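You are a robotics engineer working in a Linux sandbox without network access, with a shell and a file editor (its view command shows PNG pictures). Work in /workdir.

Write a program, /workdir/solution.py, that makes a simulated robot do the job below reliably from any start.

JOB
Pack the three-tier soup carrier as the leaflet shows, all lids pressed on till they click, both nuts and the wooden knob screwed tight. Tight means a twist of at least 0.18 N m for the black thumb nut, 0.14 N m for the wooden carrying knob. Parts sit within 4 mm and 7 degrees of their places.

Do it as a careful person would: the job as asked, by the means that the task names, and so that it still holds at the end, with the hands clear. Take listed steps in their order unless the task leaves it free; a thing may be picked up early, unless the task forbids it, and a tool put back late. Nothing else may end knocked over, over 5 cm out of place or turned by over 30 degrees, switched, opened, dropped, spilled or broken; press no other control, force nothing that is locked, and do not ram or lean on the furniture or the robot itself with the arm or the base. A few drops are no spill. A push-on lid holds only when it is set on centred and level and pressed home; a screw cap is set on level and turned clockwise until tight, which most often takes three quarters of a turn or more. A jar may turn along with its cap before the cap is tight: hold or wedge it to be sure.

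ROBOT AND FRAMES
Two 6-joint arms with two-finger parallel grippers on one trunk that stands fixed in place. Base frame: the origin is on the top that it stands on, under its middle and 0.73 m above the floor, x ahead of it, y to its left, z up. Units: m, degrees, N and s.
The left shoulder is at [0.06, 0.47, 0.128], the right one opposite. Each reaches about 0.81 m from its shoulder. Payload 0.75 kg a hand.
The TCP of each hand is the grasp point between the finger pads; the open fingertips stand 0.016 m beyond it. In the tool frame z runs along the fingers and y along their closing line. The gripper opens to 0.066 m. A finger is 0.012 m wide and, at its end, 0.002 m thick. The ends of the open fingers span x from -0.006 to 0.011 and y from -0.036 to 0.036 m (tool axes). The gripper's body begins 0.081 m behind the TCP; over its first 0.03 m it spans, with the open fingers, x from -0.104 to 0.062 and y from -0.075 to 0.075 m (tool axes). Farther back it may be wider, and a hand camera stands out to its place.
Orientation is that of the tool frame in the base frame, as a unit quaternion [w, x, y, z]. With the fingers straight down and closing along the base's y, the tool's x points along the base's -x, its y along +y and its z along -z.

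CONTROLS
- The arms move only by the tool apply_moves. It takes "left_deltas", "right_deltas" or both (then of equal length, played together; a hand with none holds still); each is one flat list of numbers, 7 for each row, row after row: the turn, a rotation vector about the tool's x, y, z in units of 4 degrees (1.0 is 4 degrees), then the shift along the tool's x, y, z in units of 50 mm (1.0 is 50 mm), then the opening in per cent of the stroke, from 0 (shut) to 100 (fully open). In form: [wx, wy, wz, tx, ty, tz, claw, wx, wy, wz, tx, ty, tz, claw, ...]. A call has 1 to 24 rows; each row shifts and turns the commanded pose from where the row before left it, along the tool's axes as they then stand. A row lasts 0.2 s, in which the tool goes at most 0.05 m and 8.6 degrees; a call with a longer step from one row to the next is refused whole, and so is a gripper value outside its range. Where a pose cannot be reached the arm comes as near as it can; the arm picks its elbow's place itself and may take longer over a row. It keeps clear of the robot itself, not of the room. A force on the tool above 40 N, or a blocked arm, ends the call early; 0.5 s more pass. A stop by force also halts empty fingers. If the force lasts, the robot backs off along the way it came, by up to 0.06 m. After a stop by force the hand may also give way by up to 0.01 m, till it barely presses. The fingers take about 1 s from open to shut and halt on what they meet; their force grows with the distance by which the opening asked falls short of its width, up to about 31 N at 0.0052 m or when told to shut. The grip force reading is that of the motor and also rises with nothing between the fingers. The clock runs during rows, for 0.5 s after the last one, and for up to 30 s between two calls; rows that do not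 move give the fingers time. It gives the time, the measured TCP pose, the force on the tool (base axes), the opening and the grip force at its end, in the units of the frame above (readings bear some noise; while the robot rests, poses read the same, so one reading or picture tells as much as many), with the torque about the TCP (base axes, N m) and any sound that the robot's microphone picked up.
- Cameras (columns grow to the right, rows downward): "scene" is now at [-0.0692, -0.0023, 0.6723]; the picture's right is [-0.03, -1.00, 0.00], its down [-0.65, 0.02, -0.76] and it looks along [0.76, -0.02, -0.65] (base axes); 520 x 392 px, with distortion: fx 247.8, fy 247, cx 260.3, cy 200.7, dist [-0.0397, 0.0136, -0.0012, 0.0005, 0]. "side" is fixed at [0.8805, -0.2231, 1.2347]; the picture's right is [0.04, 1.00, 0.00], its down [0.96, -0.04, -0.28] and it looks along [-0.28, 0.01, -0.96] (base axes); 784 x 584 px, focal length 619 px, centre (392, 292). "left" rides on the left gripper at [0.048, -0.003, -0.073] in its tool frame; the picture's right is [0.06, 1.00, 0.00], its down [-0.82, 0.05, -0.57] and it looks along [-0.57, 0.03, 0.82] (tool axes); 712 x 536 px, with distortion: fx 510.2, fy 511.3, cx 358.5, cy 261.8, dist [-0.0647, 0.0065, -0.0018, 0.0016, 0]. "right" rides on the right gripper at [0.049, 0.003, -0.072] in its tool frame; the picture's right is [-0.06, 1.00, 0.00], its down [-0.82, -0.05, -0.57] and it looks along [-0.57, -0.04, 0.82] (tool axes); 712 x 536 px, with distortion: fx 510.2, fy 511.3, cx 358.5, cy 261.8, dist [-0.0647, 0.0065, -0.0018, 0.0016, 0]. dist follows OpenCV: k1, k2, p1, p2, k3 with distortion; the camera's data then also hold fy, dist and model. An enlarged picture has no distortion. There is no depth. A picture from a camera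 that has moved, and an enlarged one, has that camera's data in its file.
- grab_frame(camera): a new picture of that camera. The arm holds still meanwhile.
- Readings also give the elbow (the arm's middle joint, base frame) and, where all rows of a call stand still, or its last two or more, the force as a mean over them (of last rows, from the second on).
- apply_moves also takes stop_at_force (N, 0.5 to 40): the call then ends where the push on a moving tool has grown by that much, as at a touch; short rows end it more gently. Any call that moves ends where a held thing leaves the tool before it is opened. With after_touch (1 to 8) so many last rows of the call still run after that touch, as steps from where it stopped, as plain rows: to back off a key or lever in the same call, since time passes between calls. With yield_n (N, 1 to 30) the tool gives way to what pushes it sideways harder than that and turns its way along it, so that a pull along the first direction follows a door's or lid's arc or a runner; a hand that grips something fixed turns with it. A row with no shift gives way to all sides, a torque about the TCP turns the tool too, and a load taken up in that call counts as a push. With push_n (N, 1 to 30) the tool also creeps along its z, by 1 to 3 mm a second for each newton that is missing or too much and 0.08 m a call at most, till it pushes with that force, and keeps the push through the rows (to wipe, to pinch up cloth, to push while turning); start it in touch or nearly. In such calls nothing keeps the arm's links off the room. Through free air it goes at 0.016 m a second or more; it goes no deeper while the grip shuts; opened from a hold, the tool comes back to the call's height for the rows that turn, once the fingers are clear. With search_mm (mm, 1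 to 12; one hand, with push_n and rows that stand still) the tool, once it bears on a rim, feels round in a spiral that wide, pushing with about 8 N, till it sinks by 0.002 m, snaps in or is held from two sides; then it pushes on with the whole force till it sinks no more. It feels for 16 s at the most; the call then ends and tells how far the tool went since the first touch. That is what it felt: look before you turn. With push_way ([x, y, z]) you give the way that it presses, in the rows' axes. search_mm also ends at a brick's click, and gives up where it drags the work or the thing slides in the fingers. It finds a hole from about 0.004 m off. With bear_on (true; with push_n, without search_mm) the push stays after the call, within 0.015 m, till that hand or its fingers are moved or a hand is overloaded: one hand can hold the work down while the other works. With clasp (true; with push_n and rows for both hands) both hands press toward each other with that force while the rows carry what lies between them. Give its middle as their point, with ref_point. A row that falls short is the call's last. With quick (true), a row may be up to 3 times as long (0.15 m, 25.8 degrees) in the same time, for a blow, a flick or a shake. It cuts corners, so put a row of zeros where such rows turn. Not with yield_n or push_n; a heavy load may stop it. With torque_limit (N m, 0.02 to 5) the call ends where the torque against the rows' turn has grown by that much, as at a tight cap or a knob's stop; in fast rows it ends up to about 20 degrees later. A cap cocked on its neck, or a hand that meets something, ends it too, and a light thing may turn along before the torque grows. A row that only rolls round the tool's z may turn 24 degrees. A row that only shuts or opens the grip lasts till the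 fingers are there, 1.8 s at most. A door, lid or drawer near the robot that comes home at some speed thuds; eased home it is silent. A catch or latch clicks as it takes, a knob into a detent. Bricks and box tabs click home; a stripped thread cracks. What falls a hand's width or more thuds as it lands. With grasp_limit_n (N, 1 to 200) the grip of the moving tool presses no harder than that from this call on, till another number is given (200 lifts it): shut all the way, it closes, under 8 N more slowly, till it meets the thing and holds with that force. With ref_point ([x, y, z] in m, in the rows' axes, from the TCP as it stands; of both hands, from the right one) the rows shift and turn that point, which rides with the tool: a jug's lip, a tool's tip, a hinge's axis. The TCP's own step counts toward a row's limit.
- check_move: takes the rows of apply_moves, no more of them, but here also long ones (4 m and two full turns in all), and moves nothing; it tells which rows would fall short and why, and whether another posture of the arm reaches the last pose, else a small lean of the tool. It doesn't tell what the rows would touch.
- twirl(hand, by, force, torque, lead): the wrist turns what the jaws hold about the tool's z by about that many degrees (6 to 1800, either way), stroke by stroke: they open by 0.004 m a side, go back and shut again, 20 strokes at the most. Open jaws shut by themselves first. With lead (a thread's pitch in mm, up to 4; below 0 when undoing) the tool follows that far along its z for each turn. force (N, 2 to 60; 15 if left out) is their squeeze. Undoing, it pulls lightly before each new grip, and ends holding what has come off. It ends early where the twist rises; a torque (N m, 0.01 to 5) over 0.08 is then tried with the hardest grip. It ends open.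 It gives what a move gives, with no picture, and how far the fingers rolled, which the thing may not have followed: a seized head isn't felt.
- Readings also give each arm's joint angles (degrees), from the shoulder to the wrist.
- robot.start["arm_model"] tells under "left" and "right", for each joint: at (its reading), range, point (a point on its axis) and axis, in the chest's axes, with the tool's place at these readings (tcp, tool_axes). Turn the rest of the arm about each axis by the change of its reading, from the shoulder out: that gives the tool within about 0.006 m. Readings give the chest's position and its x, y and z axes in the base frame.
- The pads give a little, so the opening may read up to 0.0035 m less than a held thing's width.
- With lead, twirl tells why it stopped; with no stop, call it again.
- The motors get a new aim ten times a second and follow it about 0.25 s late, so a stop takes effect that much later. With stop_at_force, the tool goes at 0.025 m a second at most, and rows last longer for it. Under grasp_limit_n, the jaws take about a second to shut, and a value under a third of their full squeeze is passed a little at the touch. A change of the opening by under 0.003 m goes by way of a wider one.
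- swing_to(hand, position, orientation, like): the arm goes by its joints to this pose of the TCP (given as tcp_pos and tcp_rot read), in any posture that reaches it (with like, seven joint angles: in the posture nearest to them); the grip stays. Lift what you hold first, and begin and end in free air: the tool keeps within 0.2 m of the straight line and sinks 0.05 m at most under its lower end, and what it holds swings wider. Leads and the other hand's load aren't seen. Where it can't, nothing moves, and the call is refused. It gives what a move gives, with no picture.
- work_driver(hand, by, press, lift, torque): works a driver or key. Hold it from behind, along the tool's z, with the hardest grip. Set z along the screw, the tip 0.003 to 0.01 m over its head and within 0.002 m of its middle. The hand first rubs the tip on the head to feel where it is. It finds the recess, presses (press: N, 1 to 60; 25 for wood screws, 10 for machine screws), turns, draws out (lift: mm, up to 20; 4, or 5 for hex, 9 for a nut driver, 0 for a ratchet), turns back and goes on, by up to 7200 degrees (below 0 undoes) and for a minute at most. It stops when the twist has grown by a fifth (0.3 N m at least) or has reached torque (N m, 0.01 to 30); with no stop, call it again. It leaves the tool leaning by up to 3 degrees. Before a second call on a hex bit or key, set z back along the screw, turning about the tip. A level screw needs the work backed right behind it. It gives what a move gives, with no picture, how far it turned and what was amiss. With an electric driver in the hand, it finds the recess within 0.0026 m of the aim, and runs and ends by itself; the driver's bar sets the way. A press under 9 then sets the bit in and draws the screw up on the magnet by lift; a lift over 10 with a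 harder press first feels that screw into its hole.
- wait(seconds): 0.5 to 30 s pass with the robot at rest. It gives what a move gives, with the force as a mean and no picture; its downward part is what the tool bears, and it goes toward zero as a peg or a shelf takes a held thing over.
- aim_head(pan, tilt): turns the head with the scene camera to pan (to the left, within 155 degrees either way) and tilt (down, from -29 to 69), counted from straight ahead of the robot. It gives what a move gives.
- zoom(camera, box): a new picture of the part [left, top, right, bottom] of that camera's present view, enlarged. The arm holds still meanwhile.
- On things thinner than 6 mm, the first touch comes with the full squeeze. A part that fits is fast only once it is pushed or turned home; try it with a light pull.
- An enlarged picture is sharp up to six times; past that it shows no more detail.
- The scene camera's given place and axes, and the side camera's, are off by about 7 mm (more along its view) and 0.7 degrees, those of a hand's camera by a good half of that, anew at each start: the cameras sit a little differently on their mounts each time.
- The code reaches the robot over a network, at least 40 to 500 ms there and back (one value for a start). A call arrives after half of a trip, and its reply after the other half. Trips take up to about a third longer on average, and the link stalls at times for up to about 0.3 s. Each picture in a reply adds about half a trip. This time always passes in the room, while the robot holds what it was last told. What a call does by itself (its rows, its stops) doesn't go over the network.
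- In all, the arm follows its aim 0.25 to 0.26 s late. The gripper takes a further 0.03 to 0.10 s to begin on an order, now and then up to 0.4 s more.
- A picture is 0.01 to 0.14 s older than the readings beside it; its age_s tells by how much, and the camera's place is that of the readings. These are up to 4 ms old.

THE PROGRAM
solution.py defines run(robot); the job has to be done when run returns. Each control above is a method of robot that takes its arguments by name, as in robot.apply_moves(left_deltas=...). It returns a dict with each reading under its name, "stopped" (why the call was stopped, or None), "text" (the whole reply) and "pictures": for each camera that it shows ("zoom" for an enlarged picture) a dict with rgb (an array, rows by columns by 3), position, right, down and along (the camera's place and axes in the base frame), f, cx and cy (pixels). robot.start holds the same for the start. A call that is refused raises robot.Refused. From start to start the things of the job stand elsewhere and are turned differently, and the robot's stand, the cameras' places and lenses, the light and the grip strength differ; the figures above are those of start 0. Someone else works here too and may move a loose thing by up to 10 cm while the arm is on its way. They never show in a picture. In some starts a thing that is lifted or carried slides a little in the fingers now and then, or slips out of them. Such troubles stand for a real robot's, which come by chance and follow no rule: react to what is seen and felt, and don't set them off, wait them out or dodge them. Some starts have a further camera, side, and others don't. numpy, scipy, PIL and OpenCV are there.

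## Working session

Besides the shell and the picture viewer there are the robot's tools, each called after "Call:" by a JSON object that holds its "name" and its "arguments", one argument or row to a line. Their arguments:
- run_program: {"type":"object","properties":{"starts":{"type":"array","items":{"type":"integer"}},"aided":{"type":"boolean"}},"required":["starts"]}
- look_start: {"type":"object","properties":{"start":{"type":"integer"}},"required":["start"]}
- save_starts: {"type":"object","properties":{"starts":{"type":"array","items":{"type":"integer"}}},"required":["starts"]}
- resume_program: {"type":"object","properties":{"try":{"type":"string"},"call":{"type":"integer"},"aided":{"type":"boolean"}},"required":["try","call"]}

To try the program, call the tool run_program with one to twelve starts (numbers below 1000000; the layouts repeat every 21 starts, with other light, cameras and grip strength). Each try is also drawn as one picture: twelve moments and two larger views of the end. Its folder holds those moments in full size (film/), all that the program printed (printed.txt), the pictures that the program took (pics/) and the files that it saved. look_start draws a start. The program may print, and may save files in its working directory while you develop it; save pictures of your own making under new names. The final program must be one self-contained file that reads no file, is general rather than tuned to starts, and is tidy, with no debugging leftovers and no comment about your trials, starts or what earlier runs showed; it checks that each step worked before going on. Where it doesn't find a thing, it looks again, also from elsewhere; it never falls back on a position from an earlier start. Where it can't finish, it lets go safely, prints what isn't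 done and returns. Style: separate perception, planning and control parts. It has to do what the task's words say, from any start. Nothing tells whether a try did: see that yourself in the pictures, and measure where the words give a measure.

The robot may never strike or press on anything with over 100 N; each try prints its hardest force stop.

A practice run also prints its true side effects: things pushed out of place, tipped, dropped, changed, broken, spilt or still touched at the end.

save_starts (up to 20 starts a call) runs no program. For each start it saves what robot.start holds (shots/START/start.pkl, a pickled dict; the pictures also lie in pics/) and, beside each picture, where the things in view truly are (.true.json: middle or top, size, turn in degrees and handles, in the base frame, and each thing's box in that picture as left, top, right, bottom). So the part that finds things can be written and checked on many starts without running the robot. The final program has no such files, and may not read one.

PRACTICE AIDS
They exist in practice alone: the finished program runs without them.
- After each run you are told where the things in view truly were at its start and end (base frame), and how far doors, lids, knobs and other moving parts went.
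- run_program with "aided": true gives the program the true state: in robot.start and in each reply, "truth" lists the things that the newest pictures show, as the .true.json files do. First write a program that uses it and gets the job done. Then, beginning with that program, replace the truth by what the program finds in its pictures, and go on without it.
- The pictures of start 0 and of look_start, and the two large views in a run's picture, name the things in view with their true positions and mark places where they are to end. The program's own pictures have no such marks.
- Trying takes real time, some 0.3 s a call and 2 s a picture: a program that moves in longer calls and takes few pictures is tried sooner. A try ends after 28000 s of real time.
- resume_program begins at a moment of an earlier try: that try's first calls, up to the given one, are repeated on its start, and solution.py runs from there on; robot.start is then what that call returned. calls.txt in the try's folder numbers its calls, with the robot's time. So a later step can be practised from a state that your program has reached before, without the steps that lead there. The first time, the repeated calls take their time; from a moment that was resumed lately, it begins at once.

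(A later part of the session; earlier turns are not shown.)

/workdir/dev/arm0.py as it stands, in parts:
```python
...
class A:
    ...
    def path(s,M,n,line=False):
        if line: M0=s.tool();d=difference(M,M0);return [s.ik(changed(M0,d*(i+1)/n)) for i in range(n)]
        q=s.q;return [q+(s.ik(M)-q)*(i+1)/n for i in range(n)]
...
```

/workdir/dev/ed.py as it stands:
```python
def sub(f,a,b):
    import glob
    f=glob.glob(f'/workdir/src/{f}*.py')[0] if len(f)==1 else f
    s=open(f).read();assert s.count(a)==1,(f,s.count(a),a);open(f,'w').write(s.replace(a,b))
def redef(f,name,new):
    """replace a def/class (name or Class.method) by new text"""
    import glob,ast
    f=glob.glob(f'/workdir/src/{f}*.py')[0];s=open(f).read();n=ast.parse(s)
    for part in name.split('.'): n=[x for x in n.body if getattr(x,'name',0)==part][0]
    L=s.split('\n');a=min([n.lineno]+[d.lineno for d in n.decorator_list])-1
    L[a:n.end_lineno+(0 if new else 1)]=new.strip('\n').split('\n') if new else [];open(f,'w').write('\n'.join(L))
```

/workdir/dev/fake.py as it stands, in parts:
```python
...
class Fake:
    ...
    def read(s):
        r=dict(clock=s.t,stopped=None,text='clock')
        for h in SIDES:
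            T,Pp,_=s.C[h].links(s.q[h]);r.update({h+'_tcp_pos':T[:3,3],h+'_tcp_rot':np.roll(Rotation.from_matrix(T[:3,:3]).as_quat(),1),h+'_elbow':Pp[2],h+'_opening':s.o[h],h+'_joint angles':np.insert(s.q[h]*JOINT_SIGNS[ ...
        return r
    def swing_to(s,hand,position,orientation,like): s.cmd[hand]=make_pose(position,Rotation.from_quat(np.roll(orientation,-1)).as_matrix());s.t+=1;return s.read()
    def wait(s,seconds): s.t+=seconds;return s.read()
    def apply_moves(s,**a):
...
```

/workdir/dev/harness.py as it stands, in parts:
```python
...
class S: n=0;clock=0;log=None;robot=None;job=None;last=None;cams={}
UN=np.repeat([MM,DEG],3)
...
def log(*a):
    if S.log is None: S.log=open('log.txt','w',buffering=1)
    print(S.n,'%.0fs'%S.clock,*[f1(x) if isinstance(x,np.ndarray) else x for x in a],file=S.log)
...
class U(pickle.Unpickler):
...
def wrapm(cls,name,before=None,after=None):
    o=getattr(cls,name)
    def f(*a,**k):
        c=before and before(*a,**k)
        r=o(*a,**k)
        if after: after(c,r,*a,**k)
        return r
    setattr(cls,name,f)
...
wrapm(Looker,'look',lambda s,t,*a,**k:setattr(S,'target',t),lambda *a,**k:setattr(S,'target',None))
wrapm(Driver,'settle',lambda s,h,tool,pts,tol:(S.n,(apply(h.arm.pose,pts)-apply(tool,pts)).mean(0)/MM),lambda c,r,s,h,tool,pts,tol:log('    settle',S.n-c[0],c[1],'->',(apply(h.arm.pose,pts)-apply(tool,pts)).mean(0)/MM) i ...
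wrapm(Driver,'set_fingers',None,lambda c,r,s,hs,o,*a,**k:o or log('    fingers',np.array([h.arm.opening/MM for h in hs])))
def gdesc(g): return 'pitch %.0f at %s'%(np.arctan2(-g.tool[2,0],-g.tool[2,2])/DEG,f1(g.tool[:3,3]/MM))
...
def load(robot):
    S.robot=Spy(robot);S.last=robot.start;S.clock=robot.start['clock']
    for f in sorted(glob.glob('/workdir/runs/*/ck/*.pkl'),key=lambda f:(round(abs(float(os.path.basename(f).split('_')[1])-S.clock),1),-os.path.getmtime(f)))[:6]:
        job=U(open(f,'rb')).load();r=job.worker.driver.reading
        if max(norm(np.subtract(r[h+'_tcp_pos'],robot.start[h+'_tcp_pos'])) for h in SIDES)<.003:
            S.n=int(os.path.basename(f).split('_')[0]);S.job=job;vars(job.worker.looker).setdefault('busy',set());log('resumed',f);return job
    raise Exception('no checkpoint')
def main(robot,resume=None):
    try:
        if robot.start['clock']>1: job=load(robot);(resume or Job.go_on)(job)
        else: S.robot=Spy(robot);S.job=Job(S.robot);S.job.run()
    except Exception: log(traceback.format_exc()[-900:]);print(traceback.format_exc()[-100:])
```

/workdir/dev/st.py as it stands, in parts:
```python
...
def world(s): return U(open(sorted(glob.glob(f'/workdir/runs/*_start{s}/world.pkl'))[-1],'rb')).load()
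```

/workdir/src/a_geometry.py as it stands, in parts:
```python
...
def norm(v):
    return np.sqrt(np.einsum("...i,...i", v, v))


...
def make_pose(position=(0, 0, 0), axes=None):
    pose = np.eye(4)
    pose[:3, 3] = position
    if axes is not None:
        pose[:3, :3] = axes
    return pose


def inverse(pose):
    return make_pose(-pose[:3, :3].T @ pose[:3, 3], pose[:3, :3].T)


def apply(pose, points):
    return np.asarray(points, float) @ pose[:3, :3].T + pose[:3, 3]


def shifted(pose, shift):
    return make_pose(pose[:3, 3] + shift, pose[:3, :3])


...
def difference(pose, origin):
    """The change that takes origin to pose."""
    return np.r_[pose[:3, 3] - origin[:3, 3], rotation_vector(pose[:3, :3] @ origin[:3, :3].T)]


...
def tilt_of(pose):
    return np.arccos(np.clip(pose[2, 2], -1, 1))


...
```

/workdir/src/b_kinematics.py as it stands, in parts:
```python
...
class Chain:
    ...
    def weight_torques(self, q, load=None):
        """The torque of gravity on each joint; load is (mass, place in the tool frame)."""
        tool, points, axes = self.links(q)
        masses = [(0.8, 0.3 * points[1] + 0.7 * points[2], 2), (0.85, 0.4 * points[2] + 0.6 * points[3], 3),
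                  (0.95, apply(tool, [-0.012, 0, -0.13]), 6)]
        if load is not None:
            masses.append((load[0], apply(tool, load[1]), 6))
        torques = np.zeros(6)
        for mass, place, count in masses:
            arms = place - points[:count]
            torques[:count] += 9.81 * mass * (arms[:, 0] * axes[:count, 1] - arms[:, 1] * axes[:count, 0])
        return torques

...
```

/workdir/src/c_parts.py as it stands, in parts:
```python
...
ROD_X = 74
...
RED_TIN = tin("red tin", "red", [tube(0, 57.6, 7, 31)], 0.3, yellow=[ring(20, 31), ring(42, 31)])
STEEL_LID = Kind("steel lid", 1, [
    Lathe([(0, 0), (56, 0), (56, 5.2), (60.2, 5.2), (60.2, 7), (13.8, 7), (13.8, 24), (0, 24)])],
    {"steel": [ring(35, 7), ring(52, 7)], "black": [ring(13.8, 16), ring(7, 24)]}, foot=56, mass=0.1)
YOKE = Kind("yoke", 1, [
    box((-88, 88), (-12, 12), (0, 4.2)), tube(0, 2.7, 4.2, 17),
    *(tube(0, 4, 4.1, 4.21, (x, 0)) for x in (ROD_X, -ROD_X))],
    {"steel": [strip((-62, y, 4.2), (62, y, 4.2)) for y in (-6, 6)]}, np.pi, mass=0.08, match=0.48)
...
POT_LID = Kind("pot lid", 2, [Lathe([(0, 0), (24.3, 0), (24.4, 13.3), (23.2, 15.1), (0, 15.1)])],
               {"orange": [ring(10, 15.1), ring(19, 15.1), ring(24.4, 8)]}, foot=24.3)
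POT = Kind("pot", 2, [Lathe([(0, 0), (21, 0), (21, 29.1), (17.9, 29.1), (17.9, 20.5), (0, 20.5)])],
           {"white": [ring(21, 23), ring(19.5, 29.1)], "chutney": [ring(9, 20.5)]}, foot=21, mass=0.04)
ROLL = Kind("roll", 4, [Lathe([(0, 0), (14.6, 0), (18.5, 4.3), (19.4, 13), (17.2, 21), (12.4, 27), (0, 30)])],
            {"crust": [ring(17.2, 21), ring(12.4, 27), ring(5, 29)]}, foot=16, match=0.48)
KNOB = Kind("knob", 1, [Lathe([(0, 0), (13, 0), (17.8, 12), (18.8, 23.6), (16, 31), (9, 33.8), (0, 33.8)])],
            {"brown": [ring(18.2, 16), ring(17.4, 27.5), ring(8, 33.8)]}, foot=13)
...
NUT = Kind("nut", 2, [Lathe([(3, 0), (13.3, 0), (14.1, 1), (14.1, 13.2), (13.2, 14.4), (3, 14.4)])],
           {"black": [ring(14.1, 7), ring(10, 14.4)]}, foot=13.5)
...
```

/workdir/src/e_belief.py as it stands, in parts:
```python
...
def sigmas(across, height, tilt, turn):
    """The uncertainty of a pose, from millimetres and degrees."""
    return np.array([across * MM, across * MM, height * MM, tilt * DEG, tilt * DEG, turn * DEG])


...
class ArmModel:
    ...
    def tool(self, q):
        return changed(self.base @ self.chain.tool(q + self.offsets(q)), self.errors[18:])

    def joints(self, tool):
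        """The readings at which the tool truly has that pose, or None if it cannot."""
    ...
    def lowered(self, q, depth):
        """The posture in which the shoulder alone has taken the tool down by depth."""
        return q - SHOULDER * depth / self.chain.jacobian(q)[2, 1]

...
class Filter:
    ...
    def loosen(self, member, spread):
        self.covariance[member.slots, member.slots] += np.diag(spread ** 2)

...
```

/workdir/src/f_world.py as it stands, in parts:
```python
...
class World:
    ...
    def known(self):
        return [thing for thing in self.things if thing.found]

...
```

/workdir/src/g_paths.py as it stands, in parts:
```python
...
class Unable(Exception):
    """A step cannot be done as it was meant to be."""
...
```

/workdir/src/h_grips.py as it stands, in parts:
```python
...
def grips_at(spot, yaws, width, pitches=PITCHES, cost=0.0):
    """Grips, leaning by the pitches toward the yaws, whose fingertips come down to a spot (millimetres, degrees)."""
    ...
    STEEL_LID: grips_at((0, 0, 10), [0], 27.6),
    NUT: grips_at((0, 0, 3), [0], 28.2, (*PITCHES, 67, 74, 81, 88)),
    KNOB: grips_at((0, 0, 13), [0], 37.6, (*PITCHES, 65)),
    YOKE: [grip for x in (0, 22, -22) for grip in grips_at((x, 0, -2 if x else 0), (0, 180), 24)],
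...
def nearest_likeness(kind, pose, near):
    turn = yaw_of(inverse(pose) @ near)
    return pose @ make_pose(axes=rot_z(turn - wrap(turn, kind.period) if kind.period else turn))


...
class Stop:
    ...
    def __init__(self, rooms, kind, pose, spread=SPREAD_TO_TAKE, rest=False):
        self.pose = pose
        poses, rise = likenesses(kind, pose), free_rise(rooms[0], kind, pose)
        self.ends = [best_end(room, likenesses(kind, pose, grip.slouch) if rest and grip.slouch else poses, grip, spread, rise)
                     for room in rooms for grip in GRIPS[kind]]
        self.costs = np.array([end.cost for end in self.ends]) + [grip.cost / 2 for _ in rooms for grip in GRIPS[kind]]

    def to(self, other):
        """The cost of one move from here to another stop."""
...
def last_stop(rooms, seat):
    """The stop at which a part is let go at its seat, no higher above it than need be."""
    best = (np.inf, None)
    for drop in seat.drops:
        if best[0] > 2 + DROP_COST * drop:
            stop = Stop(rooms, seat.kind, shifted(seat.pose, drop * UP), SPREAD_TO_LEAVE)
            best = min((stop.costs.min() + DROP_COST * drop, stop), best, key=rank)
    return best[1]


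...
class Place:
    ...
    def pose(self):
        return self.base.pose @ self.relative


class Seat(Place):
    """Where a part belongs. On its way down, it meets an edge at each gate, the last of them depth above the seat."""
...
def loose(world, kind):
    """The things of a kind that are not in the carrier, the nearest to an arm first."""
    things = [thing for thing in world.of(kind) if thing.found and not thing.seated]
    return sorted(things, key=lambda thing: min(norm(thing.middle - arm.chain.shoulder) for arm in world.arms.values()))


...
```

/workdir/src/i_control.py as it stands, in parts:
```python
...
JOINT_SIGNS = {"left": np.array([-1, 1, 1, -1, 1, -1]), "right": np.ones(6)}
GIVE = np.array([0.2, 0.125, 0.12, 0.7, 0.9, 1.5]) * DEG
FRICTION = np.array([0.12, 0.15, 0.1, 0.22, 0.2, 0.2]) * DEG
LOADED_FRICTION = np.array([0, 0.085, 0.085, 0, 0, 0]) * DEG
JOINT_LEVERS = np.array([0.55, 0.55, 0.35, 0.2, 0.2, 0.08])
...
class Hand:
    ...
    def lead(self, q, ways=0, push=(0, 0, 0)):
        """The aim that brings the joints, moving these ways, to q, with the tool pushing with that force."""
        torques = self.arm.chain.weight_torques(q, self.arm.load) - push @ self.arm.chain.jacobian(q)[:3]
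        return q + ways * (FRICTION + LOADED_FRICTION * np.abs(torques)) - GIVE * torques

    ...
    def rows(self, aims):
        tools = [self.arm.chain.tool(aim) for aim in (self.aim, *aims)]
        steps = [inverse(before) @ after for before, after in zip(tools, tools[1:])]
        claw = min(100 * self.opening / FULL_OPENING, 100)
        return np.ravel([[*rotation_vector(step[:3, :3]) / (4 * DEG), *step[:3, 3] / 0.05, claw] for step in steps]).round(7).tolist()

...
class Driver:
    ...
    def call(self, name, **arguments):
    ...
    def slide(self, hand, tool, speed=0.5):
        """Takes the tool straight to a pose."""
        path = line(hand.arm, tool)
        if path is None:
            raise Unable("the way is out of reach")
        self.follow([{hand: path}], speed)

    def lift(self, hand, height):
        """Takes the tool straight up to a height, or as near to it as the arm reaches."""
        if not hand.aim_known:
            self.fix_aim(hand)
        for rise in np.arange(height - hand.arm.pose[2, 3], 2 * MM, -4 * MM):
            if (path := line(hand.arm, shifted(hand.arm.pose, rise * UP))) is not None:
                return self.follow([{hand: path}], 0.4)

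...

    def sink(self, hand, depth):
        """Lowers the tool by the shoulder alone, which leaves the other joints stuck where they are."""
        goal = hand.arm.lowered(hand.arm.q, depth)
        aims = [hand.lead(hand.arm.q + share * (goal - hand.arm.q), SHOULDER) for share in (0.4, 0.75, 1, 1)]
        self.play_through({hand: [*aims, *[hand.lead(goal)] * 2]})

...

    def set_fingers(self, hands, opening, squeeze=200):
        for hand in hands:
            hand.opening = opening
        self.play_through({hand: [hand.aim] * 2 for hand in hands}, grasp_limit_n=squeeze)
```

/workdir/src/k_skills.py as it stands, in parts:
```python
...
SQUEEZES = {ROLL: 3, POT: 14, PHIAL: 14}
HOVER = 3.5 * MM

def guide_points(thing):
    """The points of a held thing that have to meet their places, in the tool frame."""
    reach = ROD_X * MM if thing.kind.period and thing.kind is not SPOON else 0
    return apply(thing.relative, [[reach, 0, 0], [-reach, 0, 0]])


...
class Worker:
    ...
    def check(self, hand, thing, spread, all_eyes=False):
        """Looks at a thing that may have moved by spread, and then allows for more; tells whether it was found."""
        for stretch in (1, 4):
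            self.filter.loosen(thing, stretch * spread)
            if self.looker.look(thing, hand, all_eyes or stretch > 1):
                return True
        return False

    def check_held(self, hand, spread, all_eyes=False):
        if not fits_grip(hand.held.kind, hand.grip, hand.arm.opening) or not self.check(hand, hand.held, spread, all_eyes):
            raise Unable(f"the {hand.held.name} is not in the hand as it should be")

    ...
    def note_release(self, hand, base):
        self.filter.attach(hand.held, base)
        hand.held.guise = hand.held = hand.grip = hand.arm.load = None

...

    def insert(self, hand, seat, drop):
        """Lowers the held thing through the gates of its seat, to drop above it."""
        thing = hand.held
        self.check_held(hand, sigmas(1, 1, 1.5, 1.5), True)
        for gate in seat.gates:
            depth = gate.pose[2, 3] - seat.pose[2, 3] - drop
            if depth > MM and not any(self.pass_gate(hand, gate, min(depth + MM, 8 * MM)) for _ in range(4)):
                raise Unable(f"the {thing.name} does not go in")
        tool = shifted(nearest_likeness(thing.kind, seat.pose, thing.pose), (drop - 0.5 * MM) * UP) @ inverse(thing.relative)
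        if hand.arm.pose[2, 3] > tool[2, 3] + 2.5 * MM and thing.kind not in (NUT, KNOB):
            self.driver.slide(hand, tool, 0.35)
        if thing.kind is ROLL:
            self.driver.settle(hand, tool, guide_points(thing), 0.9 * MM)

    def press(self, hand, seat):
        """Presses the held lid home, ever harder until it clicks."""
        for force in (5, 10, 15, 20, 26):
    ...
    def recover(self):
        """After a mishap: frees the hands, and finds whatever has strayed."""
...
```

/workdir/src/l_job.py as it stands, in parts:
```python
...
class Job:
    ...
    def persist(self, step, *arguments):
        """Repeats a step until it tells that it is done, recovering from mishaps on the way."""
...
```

```bash
cd /workdir && cat > dev/sw2.py <<'EOF'
import pickle,numpy as np,glob
np.set_printoptions(precision=2,suppress=True,linewidth=200,sign=' ',floatmode='fixed')
G=np.radians([0.2, 0.125, 0.12, 0.7, 0.9, 1.5])
for f in sorted(glob.glob('/workdir/runs/025_*/out.pkl')):
    O=pickle.load(open(f,'rb'));print(f)
    for s in ('left','right'):
        for m in ('kick','kickx'):
            P=[(a,b) for a,b in zip(O,O[1:]) if b['s']==s and b['m']==m]
            x=np.degrees([b['aim']+G*b['tau']-a['q'] for a,b in P]);y=np.degrees([b['q']-a['q'] for a,b in P]);lag=x-y
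            up=np.array([np.median(lag[y[:,j]>.12,j]) for j in range(6)]);dn=np.array([np.median(lag[y[:,j]<-.12,j]) for j in range(6)])
            sd=np.std(y-(x-np.clip(x,dn,up)),0)
            tq=np.array([b['J'].T@b['F'] for a,b in P])
            fit=[np.polyfit(tq[:,j],lag[:,j],1) for j in range(6)]
            print(s[0],m.ljust(5),'bias',(up+dn)/2,'band',(up-dn)/2,'sd',sd,'lag/tq',np.array([p[0] for p in fit]),'res',np.array([np.std(lag[:,j]-np.polyval(fit[j],tq[:,j])) for j in range(6)]))
O=pickle.load(open('/workdir/runs/025_start3/out.pkl','rb'))
print(O[2]['text'])
for a,b in zip(O,O[1:]):
    if b['s']=='right' and b['m'] in('off','creep','ramp'): print(b['m'].ljust(5),'%.1f'%(b['t']-a['t']),'lag',np.degrees(b['aim']+G*b['tau']-b['q']),'dq',np.degrees(b['q']-a['q']),'tq',b['J'].T@b['F'])
EOF
python3 dev/sw2.py
```

```text
/workdir/runs/025_start0/out.pkl
l kick  bias [-0.02 -0.08  0.12 -0.03  0.12 -0.11] band [ 0.22  0.75  0.47  0.19  0.22  0.25] sd [ 0.08  0.13  0.18  0.13  0.17  0.18] lag/tq [-0.31 -0.20 -0.17 -0.03  0.06 -6.40] res [ 0.19  0.70  0.22  0.23  0.27  0.22]
l kickx bias [-0.01 -0.05  0.09 -0.01  0.00  0.02] band [ 0.18  0.80  0.30  0.13  0.11  0.22] sd [ 0.09  0.17  0.20  0.14  0.26  0.15] lag/tq [-0.21 -0.31 -0.13 -0.24 -0.04 -6.75] res [ 0.22  0.56  0.23  0.19  0.32  0.22]
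r kick  bias [ 0.01 -0.08  0.07  0.00  0.27  0.07] band [ 0.12  0.76  0.41  0.16  0.12  0.22] sd [ 0.07  0.13  0.21  0.13  0.20  0.14] lag/tq [ 0.23 -0.27 -0.17 -1.08 -0.04 -5.65] res [ 0.15  0.68  0.30  0.17  0.28  0.20]
r kickx bias [-0.01 -0.05  0.10  0.04  0.11 -0.01] band [ 0.12  0.71  0.37  0.11  0.23  0.13] sd [ 0.07  0.11  0.19  0.14  0.21  0.12] lag/tq [-0.07 -0.24 -0.18 -0.52 -0.02 -3.72] res [ 0.14  0.61  0.27  0.18  0.33  0.16]
/workdir/runs/025_start3/out.pkl
l kick  bias [ 0.01 -0.08  0.18  0.07  0.11 -0.02] band [ 0.12  0.72  0.47  0.17  0.22  0.24] sd [ 0.10  0.10  0.14  0.17  0.12  0.11] lag/tq [ -0.26  -0.21  -0.16  -0.31  -0.03 -10.03] res [ 0.17  0.50  0.23  0.24  0.23  0.17]
l kickx bias [ 0.00 -0.05  0.07  0.02 -0.01  0.00] band [ 0.17  0.68  0.48  0.15  0.25  0.22] sd [ 0.08  0.15  0.24  0.14  0.19  0.16] lag/tq [-0.01 -0.18 -0.16 -0.57  0.00 -6.85] res [ 0.19  0.64  0.26  0.16  0.29  0.23]
r kick  bias [-0.03  0.01 -0.01 -0.04  0.18  0.04] band [ 0.13  0.76  0.37  0.14  0.21  0.16] sd [ 0.06  0.10  0.19  0.12  0.20  0.12] lag/tq [ 0.15 -0.19 -0.14 -0.80 -0.01 -2.84] res [ 0.13  0.72  0.24  0.18  0.25  0.18]
r kickx bias [-0.03 -0.05  0.15 -0.02  0.16  0.03] band [ 0.13  0.75  0.33  0.12  0.13  0.16] sd [ 0.07  0.10  0.18  0.14  0.15  0.12] lag/tq [-0.23 -0.29 -0.16 -0.61 -0.01 -2.14] res [ 0.13  0.64  0.18  0.20  0.19  0.20]
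clock: 8.4
left_tcp_pos: [0.4216, 0.1598, 0.2618]
left_tcp_rot: [0.1, 0.337, 0.935, -0.034]
left_ft_force: [2.9, -1.8, -2.7]
left_ft_torque: [0.07, 0.2, -0.02]
left_opening: 0.0659
left_gripper_force: 0.1
left_joint angles: [40.8, 16.1, 0.0, 62.9, -0.4, 89.0, 1.0]
left_elbow: [0.1659, 0.3782, 0.4]
right_tcp_pos: [0.3213, -0.1436, 0.2209]
right_tcp_rot: [-0.006, -0.002, 1.0, -0.005]
right_ft_force: [1.9, 1.4, 1.8]
right_ft_torque: [-0.13, -0.01, -0.04]
right_opening: 0.0659
right_gripper_force: 0.0
right_joint angles: [51.2, 12.2, 0.0, 75.5, 0.2, 93.3, 51.0]
right_elbow: [0.136, -0.375, 0.4091]
chest position: [0.0001, -0.0001, 0.1281]
chest axes: [[1.0, 0.0, 0.0], [0.0, 1.0, 0.0], [0.0, 0.0, 1.0]]
head pan, tilt: [-9.1, 54.2]
off   0.9 lag [ 0.05  0.48 -0.08  0.01  0.39  0.12] dq [ 0.02 -0.00  0.37  0.12 -0.27 -0.00] tq [ 0.01 -0.50 -1.63 -0.06 -1.00  0.00]
creep 1.6 lag [ 0.05  0.48 -0.09 -0.00  0.38  0.11] dq [-0.01  0.01  0.01  0.01  0.01  0.01] tq [-0.15 -0.29  0.03 -0.12  0.24  0.03]
creep 2.5 lag [ 0.05  0.47 -0.10 -0.01  0.40  0.11] dq [ 0.01  0.01  0.01  0.00 -0.02  0.00] tq [-0.02 -0.16  0.08 -0.04  0.19  0.05]
creep 4.6 lag [ 0.04  0.46 -0.12 -0.01  0.42  0.11] dq [ 0.01  0.01  0.02  0.00 -0.03  0.00] tq [-0.05 -0.25  0.02 -0.08  0.20 -0.00]
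creep 8.6 lag [ 0.04  0.48 -0.18 -0.08  0.48  0.11] dq [-0.00 -0.01  0.07  0.07 -0.06 -0.00] tq [-0.03 -0.45 -0.71 -0.06 -0.30  0.02]
off   0.8 lag [-0.09 -0.48 -0.25 -0.06 -0.08 -0.11] dq [ 0.01 -0.00 -0.04 -0.08 -0.04 -0.01] tq [ 0.07  1.42  0.57  0.05 -0.12 -0.02]
creep 1.6 lag [-0.07 -0.48 -0.13 -0.03 -0.07 -0.11] dq [-0.01 -0.00 -0.12 -0.03 -0.01 -0.01] tq [-0.08  1.49  1.18 -0.02  0.27  0.03]
creep 2.6 lag [-0.06 -0.44 -0.02 -0.06 -0.06 -0.11] dq [-0.01 -0.04 -0.11  0.03 -0.00 -0.00] tq [ 0.09  1.40  0.96 -0.03  0.10 -0.02]
creep 4.6 lag [-0.06 -0.40  0.10 -0.02 -0.14 -0.10] dq [-0.00 -0.04 -0.12 -0.03  0.08 -0.00] tq [ 0.08  1.10  0.58  0.04 -0.05  0.03]
creep 8.6 lag [-0.03 -0.20  0.09 -0.13 -0.01 -0.09] dq [-0.03 -0.20  0.01  0.11 -0.13 -0.01] tq [ 0.07  0.70  0.13  0.02 -0.23 -0.02]
off   0.8 lag [ 0.05  0.47  0.14  0.15  0.32  0.11] dq [ 0.03  0.01  0.15 -0.02 -0.20  0.01] tq [ 0.22 -1.27 -2.03  0.00 -0.95 -0.04]
creep 1.6 lag [ 0.04  0.47  0.08  0.15  0.35  0.11] dq [ 0.01 -0.00  0.06  0.00 -0.03  0.00] tq [-0.04 -1.02 -1.62 -0.11 -0.69 -0.04]
creep 2.5 lag [ 0.04  0.48  0.03  0.14  0.37  0.11] dq [-0.00 -0.00  0.06  0.01 -0.02  0.00] tq [ 0.02 -0.92 -1.42 -0.05 -0.63 -0.02]
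creep 4.6 lag [ 0.04  0.48 -0.06  0.10  0.40  0.11] dq [ 0.00 -0.00  0.09  0.03 -0.03  0.00] tq [-0.03 -0.67 -0.99 -0.04 -0.40  0.00]
creep 8.6 lag [ 0.01  0.38 -0.01  0.12  0.30  0.10] dq [ 0.03  0.10 -0.05 -0.02  0.11  0.01] tq [-0.01 -0.38 -0.52 -0.08 -0.19 -0.03]
off   0.8 lag [-0.08 -0.47 -0.28 -0.05 -0.05 -0.12] dq [ 0.01 -0.01 -0.01 -0.08 -0.07  0.00] tq [-0.06  1.09  0.38 -0.06 -0.13 -0.01]
creep 1.6 lag [-0.04 -0.38 -0.31 -0.15  0.09 -0.11] dq [-0.04 -0.09  0.03  0.09 -0.13 -0.01] tq [ 0.09  1.42  0.71 -0.00 -0.02 -0.02]
creep 2.6 lag [-0.04 -0.36 -0.22 -0.14  0.10 -0.11] dq [ 0.00 -0.01 -0.09 -0.01 -0.01 -0.00] tq [ 0.08  1.14  0.45  0.01 -0.11  0.03]
creep 4.6 lag [-0.02 -0.33 -0.08 -0.20 -0.00 -0.09] dq [-0.02 -0.04 -0.13  0.07  0.10 -0.02] tq [ 0.08  0.90  0.11  0.03 -0.32 -0.01]
creep 8.6 lag [-0.06 -0.17 -0.04 -0.11  0.08 -0.15] dq [ 0.04 -0.16 -0.04 -0.09 -0.08  0.06] tq [ 0.08  0.56 -0.19  0.02 -0.42 -0.00]
ramp  0.8 lag [ 0.12  0.79  0.22  0.10  0.23  0.19] dq [ 0.00  0.00  0.27  0.12 -0.03  0.01] tq [ 0.28 -1.55 -1.19  0.00 -0.08  0.00]
ramp  0.8 lag [ 0.19  0.69  0.26 -0.11  0.31  0.31] dq [-0.04  0.14  0.02  0.31  0.02 -0.02] tq [-0.14 -0.39  0.18 -0.15  0.22 -0.02]
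ramp  0.8 lag [ 0.08  0.79 -0.07  0.07  0.51  0.22] dq [ 0.16 -0.07  0.38 -0.08 -0.11  0.19] tq [-0.41 -0.92 -1.07 -0.23 -0.27 -0.03]
ramp  0.8 lag [ 0.16  0.75 -0.00 -0.12  0.51  0.33] dq [-0.05  0.09 -0.01  0.29  0.10 -0.01] tq [-0.31 -0.14  0.72 -0.21  0.54 -0.02]
ramp  0.8 lag [ 0.20  0.79  0.05 -0.02  0.62  0.44] dq [ 0.00  0.00  0.01 -0.00 -0.01 -0.01] tq [-0.23 -1.78 -1.19 -0.16 -0.08 -0.02]
ramp  0.8 lag [ 0.18  0.69  0.16 -0.01  0.51  0.44] dq [ 0.07  0.13 -0.05  0.09  0.21  0.11] tq [ 0.37 -1.24 -0.97  0.12 -0.14 -0.07]
ramp  0.8 lag [ 0.09  0.45  0.21  0.01 -0.03  0.35] dq [ 0.13  0.29  0.01  0.08  0.63  0.19] tq [-0.17  1.15  2.72 -0.10  1.56 -0.01]
ramp  0.8 lag [ 0.09  0.48  0.29  0.08  0.04  0.44] dq [ 0.03  0.01 -0.02  0.03  0.04  0.01] tq [ 0.27 -0.85 -0.71  0.13 -0.10 -0.03]
ramp  0.8 lag [ 0.14  0.48  0.25  0.07 -0.05  0.04] dq [-0.00  0.03  0.09  0.11  0.19  0.50] tq [ 0.04 -0.07  1.66 -0.07  1.32  0.01]
ramp  0.7 lag [ 0.17  0.51  0.01  0.08  0.51  0.15] dq [ 0.01  0.01  0.30  0.09 -0.46 -0.01] tq [ 0.35 -1.15 -1.65  0.11 -0.65  0.01]
ramp  0.9 lag [-0.04 -0.95 -0.12 -0.35 -0.30 -0.09] dq [-0.39 -0.49 -1.37 -0.90 -0.46 -1.06] tq [ 0.24  1.95  0.90  0.20 -0.12  0.03]
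ramp  0.8 lag [-0.07 -0.69  0.01 -0.21  0.16 -0.14] dq [-0.00 -0.30 -0.19 -0.24 -0.56 -0.05] tq [ 0.26  1.03 -1.25  0.15 -1.47  0.05]
ramp  0.8 lag [-0.06 -0.73 -0.03 -0.30  0.06 -0.19] dq [-0.05 -0.01 -0.02 -0.01 -0.00 -0.05] tq [ 0.37  1.63  0.65  0.18 -0.30  0.02]
ramp  0.8 lag [-0.11 -0.77 -0.03  0.11 -0.06 -0.26] dq [ 0.00  0.00 -0.07 -0.51  0.02 -0.04] tq [-0.17  1.85  0.46  0.02 -0.52  0.02]
ramp  0.8 lag [-0.15 -0.80  0.35  0.00 -0.34 -0.24] dq [ 0.01 -0.00 -0.43  0.01  0.19 -0.11] tq [ 0.18  1.62  0.33  0.03 -0.46 -0.02]
ramp  0.8 lag [-0.02 -0.79  0.26 -0.18 -0.08 -0.15] dq [-0.17 -0.06  0.03  0.09 -0.36 -0.19] tq [ 0.13  0.47 -1.72 -0.05 -1.57 -0.00]
ramp  0.8 lag [-0.10 -0.67  0.15 -0.04  0.32 -0.26] dq [ 0.04 -0.15  0.04 -0.24 -0.49  0.01] tq [-0.12 -0.04 -3.10  0.02 -2.49  0.01]
ramp  0.8 lag [-0.14 -0.70  0.12 -0.07  0.20 -0.29] dq [ 0.00 -0.01 -0.03 -0.07  0.02 -0.07] tq [ 0.17  0.68 -1.13  0.12 -1.39  0.02]
ramp  0.8 lag [-0.11 -0.73  0.07 -0.13  0.06 -0.19] dq [-0.07 -0.01 -0.01 -0.05  0.04 -0.21] tq [ 0.21  1.56  0.32  0.15 -0.66  0.02]
ramp  0.8 lag [-0.15 -0.70 -0.04  0.29  0.06 -0.29] dq [-0.00 -0.08  0.05 -0.51 -0.10  0.00] tq [ 0.26  1.32  0.22  0.18 -0.45  0.01]
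```

```bash
cd /workdir && cat > dev/sw3.py <<'EOF'
import sys;sys.path.insert(0,'/workdir/dev')
from harness import *
np.set_printoptions(precision=2,suppress=True,linewidth=200,sign=' ',floatmode='fixed')
O=[o for f in sorted(glob.glob('/workdir/runs/02[45]_*/out.pkl')) for o in pickle.load(open(f,'rb'))]
W=U(open(sorted(glob.glob('/workdir/runs/*_start3/world.pkl'))[-1],'rb')).load()
C={s:a.chain for s,a in W.arms.items()}
P=[(a,b) for a,b in zip(O,O[1:]) if b['m'] in('kick','kickx','ramp')]
def test(name,f):
    R=[]
    for a,b in P:
        c=C[b['s']];T=c.tool(b['aim']);aim=c.joints(f(T))+GIVE*b['tau'];band=FRICTION+LOADED_FRICTION*abs(b['tau'])
        R.append((b['q']-np.clip(a['q'],aim-band,aim+band))/DEG)
    print(name,np.std(R,0));return np.array(R)
R=test('none',lambda T:T)
for pd in (3,9):
  for qd in (2,3,9):
    test((pd,qd),lambda T:make_pose(T[:3,3].round(pd),Rotation.from_quat(Rotation.from_matrix(T[:3,:3]).as_quat().round(qd)).as_matrix()))
print(np.corrcoef(R.T))
big=np.array([np.all(abs(b['q']-a['q'])>.1*DEG) for a,b in P]);print(big.sum(),R[big].std(0));print(np.corrcoef(R[big].T))
X=np.array([b['J']@r*DEG/UN for (a,b),r in zip(P,R)]);print(X[big].std(0),X.std(0))
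print('lag1',[np.corrcoef(R[1:,j],R[:-1,j])[0,1].round(2) for j in range(6)])
EOF
python3 dev/sw3.py; sed -n 60,64p runs/025_start3/calls.txt | cut -c1-400
```

```text
none [ 0.08  0.12  0.20  0.15  0.18  0.15]
(3, 2) [ 0.16  0.26  0.40  0.35  0.46  0.35]
(3, 3) [ 0.09  0.13  0.23  0.16  0.20  0.16]
(3, 9) [ 0.09  0.13  0.23  0.15  0.19  0.15]
(9, 2) [ 0.16  0.26  0.39  0.35  0.46  0.35]
(9, 3) [ 0.08  0.12  0.20  0.16  0.19  0.15]
(9, 9) [ 0.08  0.12  0.20  0.15  0.18  0.15]
[[ 1.00 -0.03 -0.02 -0.47  0.03  0.34]
 [-0.03  1.00 -0.60  0.04  0.62 -0.05]
 [-0.02 -0.60  1.00  0.07 -0.69  0.03]
 [-0.47  0.04  0.07  1.00 -0.00 -0.35]
 [ 0.03  0.62 -0.69 -0.00  1.00  0.03]
 [ 0.34 -0.05  0.03 -0.35  0.03  1.00]]
210 [ 0.08  0.13  0.20  0.15  0.19  0.15]
[[ 1.00  0.01  0.04 -0.46 -0.04  0.32]
 [ 0.01  1.00 -0.64 -0.06  0.68  0.01]
 [ 0.04 -0.64  1.00  0.04 -0.77  0.07]
 [-0.46 -0.06  0.04  1.00  0.02 -0.38]
 [-0.04  0.68 -0.77  0.02  1.00 -0.09]
 [ 0.32  0.01  0.07 -0.38 -0.09  1.00]]
[ 0.55  0.70  0.93  0.18  0.17  0.15] [ 0.57  0.68  0.97  0.18  0.17  0.14]
lag1 [np.float64(-0.03), np.float64(-0.03), np.float64(-0.11), np.float64(-0.03), np.float64(-0.01), np.float64(0.0)]
60 94.5 s wait
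61 95.3 s swing_to
62 96.9 s wait
63 99.5 s wait
64 104.1 s wait
```

```bash
cd /workdir
cat > /tmp/e.py <<'EOF'
import sys;sys.path.insert(0,'/workdir/dev')
from ed import *
sub('b','(0.95, apply(tool, [-0.012, 0, -0.13]), 6)','(0.95, apply(tool, [0, 0, -0.13]), 6)')
sub('i','''GIVE = np.array([0.2, 0.125, 0.12, 0.7, 0.9, 1.5]) * DEG
FRICTION = np.array([0.12, 0.15, 0.1, 0.22, 0.2, 0.2]) * DEG
LOADED_FRICTION = np.array([0, 0.085, 0.085, 0, 0, 0]) * DEG''','''GIVE = np.array([0.2, 0.134, 0.102, 0.7, 0.9, 1.5]) * DEG
FRICTION = np.array([0.13, 0.18, 0.1, 0.15, 0.17, 0.19]) * DEG
LOADED_FRICTION = np.array([0, 0.074, 0.066, 0, 0, 0]) * DEG''')
redef('i','Driver.fix_aim','''
    def swing(self, hand, aim):
        """Gives the joints a new aim nearby. They keep to it more closely than to that of rows."""
        tool = hand.arm.chain.tool(aim)
        reply = self.call("swing_to", hand=hand.side, position=tool[:3, 3].tolist(),
                          orientation=np.roll(Rotation.from_matrix(tool[:3, :3]).as_quat(), 1).tolist(),
                          like=list(self.reading[f"{hand.side}_joint angles"]))
        hand.aim, hand.aim_known = (hand.arm.q, False) if reply["stopped"] else (aim, True)

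    def fix_aim(self, hand):
        """Tells the arm to stay where it is, which makes its commanded pose known."""
        self.swing(hand, hand.lead(hand.arm.q))
''')
redef('i','Driver.settle','''
    def settle(self, hand, tool, points, across, upward=1.4 * MM, attempts=14):
        """Nudges the joints until some points, given in the tool frame, are about where that pose has them."""
        arm, goal = hand.arm, hand.arm.joints(tool)
        if goal is None:
            raise Unable("the place is out of reach")
        extra = np.zeros((3, 6))
        for attempt in range(attempts):
            misses = (apply(arm.pose, points) - apply(tool, points)) / [across, across, upward]
            if max(norm(misses[:, :2]).max(), np.abs(misses[:, 2]).max()) < 1 + 0.06 * attempt:
                break
            ways = (np.sign(goal - arm.q) * (np.abs(goal - arm.q) * JOINT_LEVERS > 0.3 * MM)).astype(int)
            self.swing(hand, hand.lead(goal, 0.95 * ways) + extra[ways, range(6)])
            extra[ways, range(6)] += np.clip(0.25 * (goal - arm.q), -0.1 * DEG, 0.1 * DEG) * np.abs(ways)
''')
redef('i','Driver.sink','''
    def sink(self, hand, depth):
        """Lowers or raises the tool by the shoulder alone, which leaves the other joints stuck where they are."""
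        self.swing(hand, hand.lead(hand.arm.lowered(hand.arm.q, depth), np.sign(depth) * SHOULDER))
''')
sub('i','''    def set_fingers(''','''    def twirl(self, hand, **arguments):
        text = self.call("twirl", hand=hand.side, **arguments)["text"]
        hand.aim, hand.aim_known, hand.opening = hand.arm.q, False, hand.arm.opening
        return text

    def set_fingers(''')
sub('k','HOVER = 3.5 * MM','HOVER, PROBE = 3 * MM, 3.5 * MM')
redef('k','Worker.pass_gate','''
    def hover(self, hand, gate):
        """The tool pose that has the held thing just over a gate."""
        thing, arm = hand.held, hand.arm
        q = arm.joints(nearest_likeness(thing.kind, gate.pose, thing.pose) @ inverse(thing.relative))
        if q is None:
            raise Unable("the place is out of reach")
        return arm.tool(arm.lowered(q, -HOVER))

    def pass_gate(self, hand, gate):
        """Lines the held thing up over an edge and lowers it past; tells whether it went."""
        def height():
            return (apply(hand.arm.pose, guide_points(hand.held))[:, 2] - gate.pose[2, 3]).max()

        self.check_held(hand, sigmas(0.3, 0.3, 0.4, 0.4), True)
        self.driver.settle(hand, self.hover(hand, gate), guide_points(hand.held), 0.35 * gate.play)
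        for _ in range(2):
            if height() > -0.8 * PROBE:
                self.driver.sink(hand, height() + PROBE)
        self.check_held(hand, sigmas(0.7, 1, 1.5, 1), hand.held.kind not in SMALL_KINDS)
        if height() + hand.held.kind.foot * tilt_of(inverse(gate.pose) @ hand.held.pose) < -0.3 * PROBE:
            return True
        self.driver.sink(hand, height() - HOVER)
        self.filter.loosen(gate.base, sigmas(0.5, 0.05, 0.1, 0.1))
        return False
''')
redef('k','Worker.insert','''
    def insert(self, hand, seat, drop):
        """Lowers the held thing through the gates of its seat, to drop above it."""
        thing = hand.held
        self.check_held(hand, sigmas(1, 1, 1.5, 1.5), True)
        for gate in seat.gates:
            if gate.pose[2, 3] > seat.pose[2, 3] + drop + MM:
                self.driver.slide(hand, shifted(self.hover(hand, gate), HOVER * UP))
                if not any(self.pass_gate(hand, gate) for _ in range(7)):
                    raise Unable(f"the {thing.name} does not go in")
        tool = shifted(nearest_likeness(thing.kind, seat.pose, thing.pose), drop * UP) @ inverse(thing.relative)
        if hand.arm.pose[2, 3] > tool[2, 3] + 0.035:
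            self.driver.slide(hand, shifted(tool, HOVER * UP), 0.35)
        if thing.kind not in (NUT, KNOB, POT_LID, STEEL_LID):
            self.driver.settle(hand, tool, guide_points(thing), min(seat.play, 0.8 * MM if thing.kind is ROLL else 1), MM, 8 if drop else 2)
''')
sub('h','''    NUT: grips_at((0, 0, 3), [0], 28.2, (*PITCHES, 67, 74, 81, 88)),
    KNOB: grips_at((0, 0, 13), [0], 37.6, (*PITCHES, 65)),''','''    NUT: grips_at((-2, 0, 3), [0], 28.2, (0, 5, 10)) + grips_at((0, 0, 3), [0], 28.2, (*PITCHES[4:], 67, 74, 81, 88)),
    KNOB: grips_at((-2, 0, 13), [0], 37.6, (0, 5, 10)) + grips_at((0, 0, 13), [0], 37.6, (*PITCHES[4:], 65)),''')
sub('h','''        self.costs = np.array([end.cost for end in self.ends]) + [grip.cost / 2 for _ in rooms for grip in GRIPS[kind]]
''','''        self.costs = np.array([end.cost for end in self.ends]) + [grip.cost / 2 for _ in rooms for grip in GRIPS[kind]]
        self.leans = np.array([np.pi - tilt_of(grip.tool) for _ in rooms for grip in GRIPS[kind]])
''')
sub('h','''SPREAD_TO_LEAVE)
            best = min((stop.costs''','''SPREAD_TO_LEAVE)
            if seat.kind in (NUT, KNOB):
                stop.costs += np.where(stop.leans < 11 * DEG, (stop.leans / (7 * DEG)) ** 2, np.inf)
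            best = min((stop.costs''')
sub('/workdir/dev/harness.py',"lambda s,h,tool,pts,tol:(S.n","lambda s,h,tool,pts,*a:(S.n")
sub('/workdir/dev/harness.py',"lambda c,r,s,h,tool,pts,tol:log","lambda c,r,s,h,tool,pts,*a:log")
sub('/workdir/dev/harness.py',"wrapm(Driver,'set_fingers'","wrapm(Driver,'sink',lambda s,h,d:apply(h.arm.pose,PAD),lambda c,r,s,h,d:log('    sink %.1f'%(d/MM),(apply(h.arm.pose,PAD)-c)/MM,'F',np.array(s.reading[h.side+'_ft_force'])))\nwrapm(Driver,'set_fingers'")
sub('/workdir/dev/fake.py',".as_matrix());s.t+=1;return s.read()",".as_matrix());return s.apply_moves(**{hand+'_deltas':[0]*6+[s.o[hand]/FULL_OPENING*100]})")
EOF
python3 /tmp/e.py && cat > solution.py <<'EOF'
import sys;sys.path.insert(0,'/workdir/dev')
from harness import *
def exp(j):
    w=j.worker;W=j.world;F=j.frame
    def tryit(f,*a):
        try: return f(*a)
        except Unable: w.recover()
    pot=loose(W,POT)[0]
    tryit(j.persist,j.fill,Seat(POT_LID,pot,(0,0,17),12,1.2))
    tryit(j.persist,j.fill,Seat(STEEL_LID,W.of(RED_TIN)[0],(0,0,45),5.2,1.4))
    yoke=Seat(YOKE,F,(0,0,170),17,1.3)
    j.persist(j.fill,yoke);yoke.part.seated=True
    seat=Seat(NUT,F,(ROD_X,0,174.2),13,1.2)
    def ins(hand,seat,drop):
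        t=hand.held;rel=lambda:difference(t.pose,nearest_likeness(t.kind,seat.pose,t.pose))/UN
        w.check_held(hand, sigmas(1, 1, 1.5, 1.5), True);g=seat.gates[0]
        w.driver.slide(hand, shifted(w.hover(hand, g), HOVER * UP))
        ok=any(w.pass_gate(hand,g) for _ in range(3))
        if not ok: w.driver.settle(hand,w.hover(hand,g),guide_points(t),.4*MM);w.driver.sink(hand,4*MM)
        for i in range(5):
            z=hand.arm.pose[2,3];w.driver.sink(hand,3*MM);log('REL',rel())
            if z-hand.arm.pose[2,3]<.7*MM: break
        w.driver.fix_aim(hand);w.check_held(hand,sigmas(.7,1,1.5,1),True);log('REL',rel())
        for i in range(8):
            log('q',hand.arm.q/DEG);txt=w.driver.twirl(hand,by=360,lead=1.5,torque=.28,force=15)
            if hand.held: w.note_release(hand,seat.base)
            w.check(hand,t,sigmas(.7,2,1.5,1),True);log('REL',rel(),'tool',(hand.arm.pose[:3,3]-seat.pose[:3,3])/MM,'open',hand.arm.opening,np.array(w.driver.reading[hand.side+'_ft_torque'])*100)
            if rel()[2]<.7 and i>0: break
        w.driver.lift(hand,hand.arm.pose[2,3]+.04);1/0
    w.insert=ins
    j.persist(j.fill,seat)
def run(robot):
    l_job.TRIES=3
    main(robot,exp)
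EOF
timeout 500 python3 dev/fake.py 3
```

```text
3 calls 457 sim 1141 cpu 40 moves 30 []
```

Call:
{"name": "resume_program", "arguments": {
  "try": "021_start3",
  "call": 141
}}

```text
start 3: the program ran to its end; ended at 773 s after 310 calls; force stops 0; side effects: none; picture: runs/026_start3/film.png
truly, at the start (base frame, m): carrier frame middle [0.51, -0.05, 0.093], turned 90.0 degrees; blue tin middle [0.385, -0.475, 0.034], turned 102.0 degrees; green tin middle [0.634, -0.449, 0.034], turned -107.0 degrees; red soup tin middle [0.347, 0.279, 0.032], turned 175.0 degrees; mini roll middle [0.34, -0.316, 0.015], turned 170.0 degrees; mini roll middle [0.381, -0.181, 0.024], turned 131.0 degrees; mini roll middle [0.431, -0.33, 0.024], turned -81.0 degrees; mini roll middle [0.474, -0.205, 0.024], turned 90.0 degrees; chutney pot middle [0.54, -0.18, 0.024], turned 34.0 degrees; oil phial middle [0.387, -0.118, 0.019], turned -29.0 degrees; chutney pot middle [0.674, -0.018, 0.015], turned -67.0 degrees; oil phial middle [0.509, 0.281, 0.028], turned 9.0 degrees; carrier yoke middle [0.466, 0.113, 0.026], turned -179.0 degrees; carrier spoon middle [0.541, 0.19, 0.083], turned 91.0 degrees; chutney lid middle [0.64, -0.273, 0.017], turned 90.0 degrees; chutney lid middle [0.633, -0.192, 0.017], turned 78.0 degrees
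truly, at the end (base frame, m): carrier frame middle [0.404, -0.086, 0.093], turned 121.0 degrees; blue tin middle [0.385, -0.475, 0.034], turned 102.0 degrees; green tin middle [0.634, -0.449, 0.034], turned -107.0 degrees; red soup tin middle [0.345, 0.278, 0.032], turned 175.0 degrees; mini roll middle [0.34, -0.316, 0.015], turned 170.0 degrees; mini roll middle [0.388, -0.233, 0.024], turned 116.0 degrees; mini roll middle [0.431, -0.33, 0.024], turned -81.0 degrees; mini roll middle [0.474, -0.205, 0.024], turned 90.0 degrees; chutney pot middle [0.534, -0.184, 0.024], turned 5.0 degrees; oil phial middle [0.536, -0.292, 0.028], turned -59.0 degrees; chutney pot middle [0.674, -0.018, 0.015], turned -67.0 degrees; oil phial middle [0.509, 0.281, 0.028], turned 9.0 degrees; carrier yoke middle [0.405, -0.086, 0.179], turned 121.0 degrees; carrier spoon middle [0.541, 0.19, 0.083], turned 91.0 degrees; chutney lid middle [0.534, -0.184, 0.034], turned 105.0 degrees; chutney lid middle [0.633, -0.192, 0.017], turned 78.0 degrees
ersist
    raise trouble or Unable("it does not come right")
g_paths.Unable: it does not come right
```

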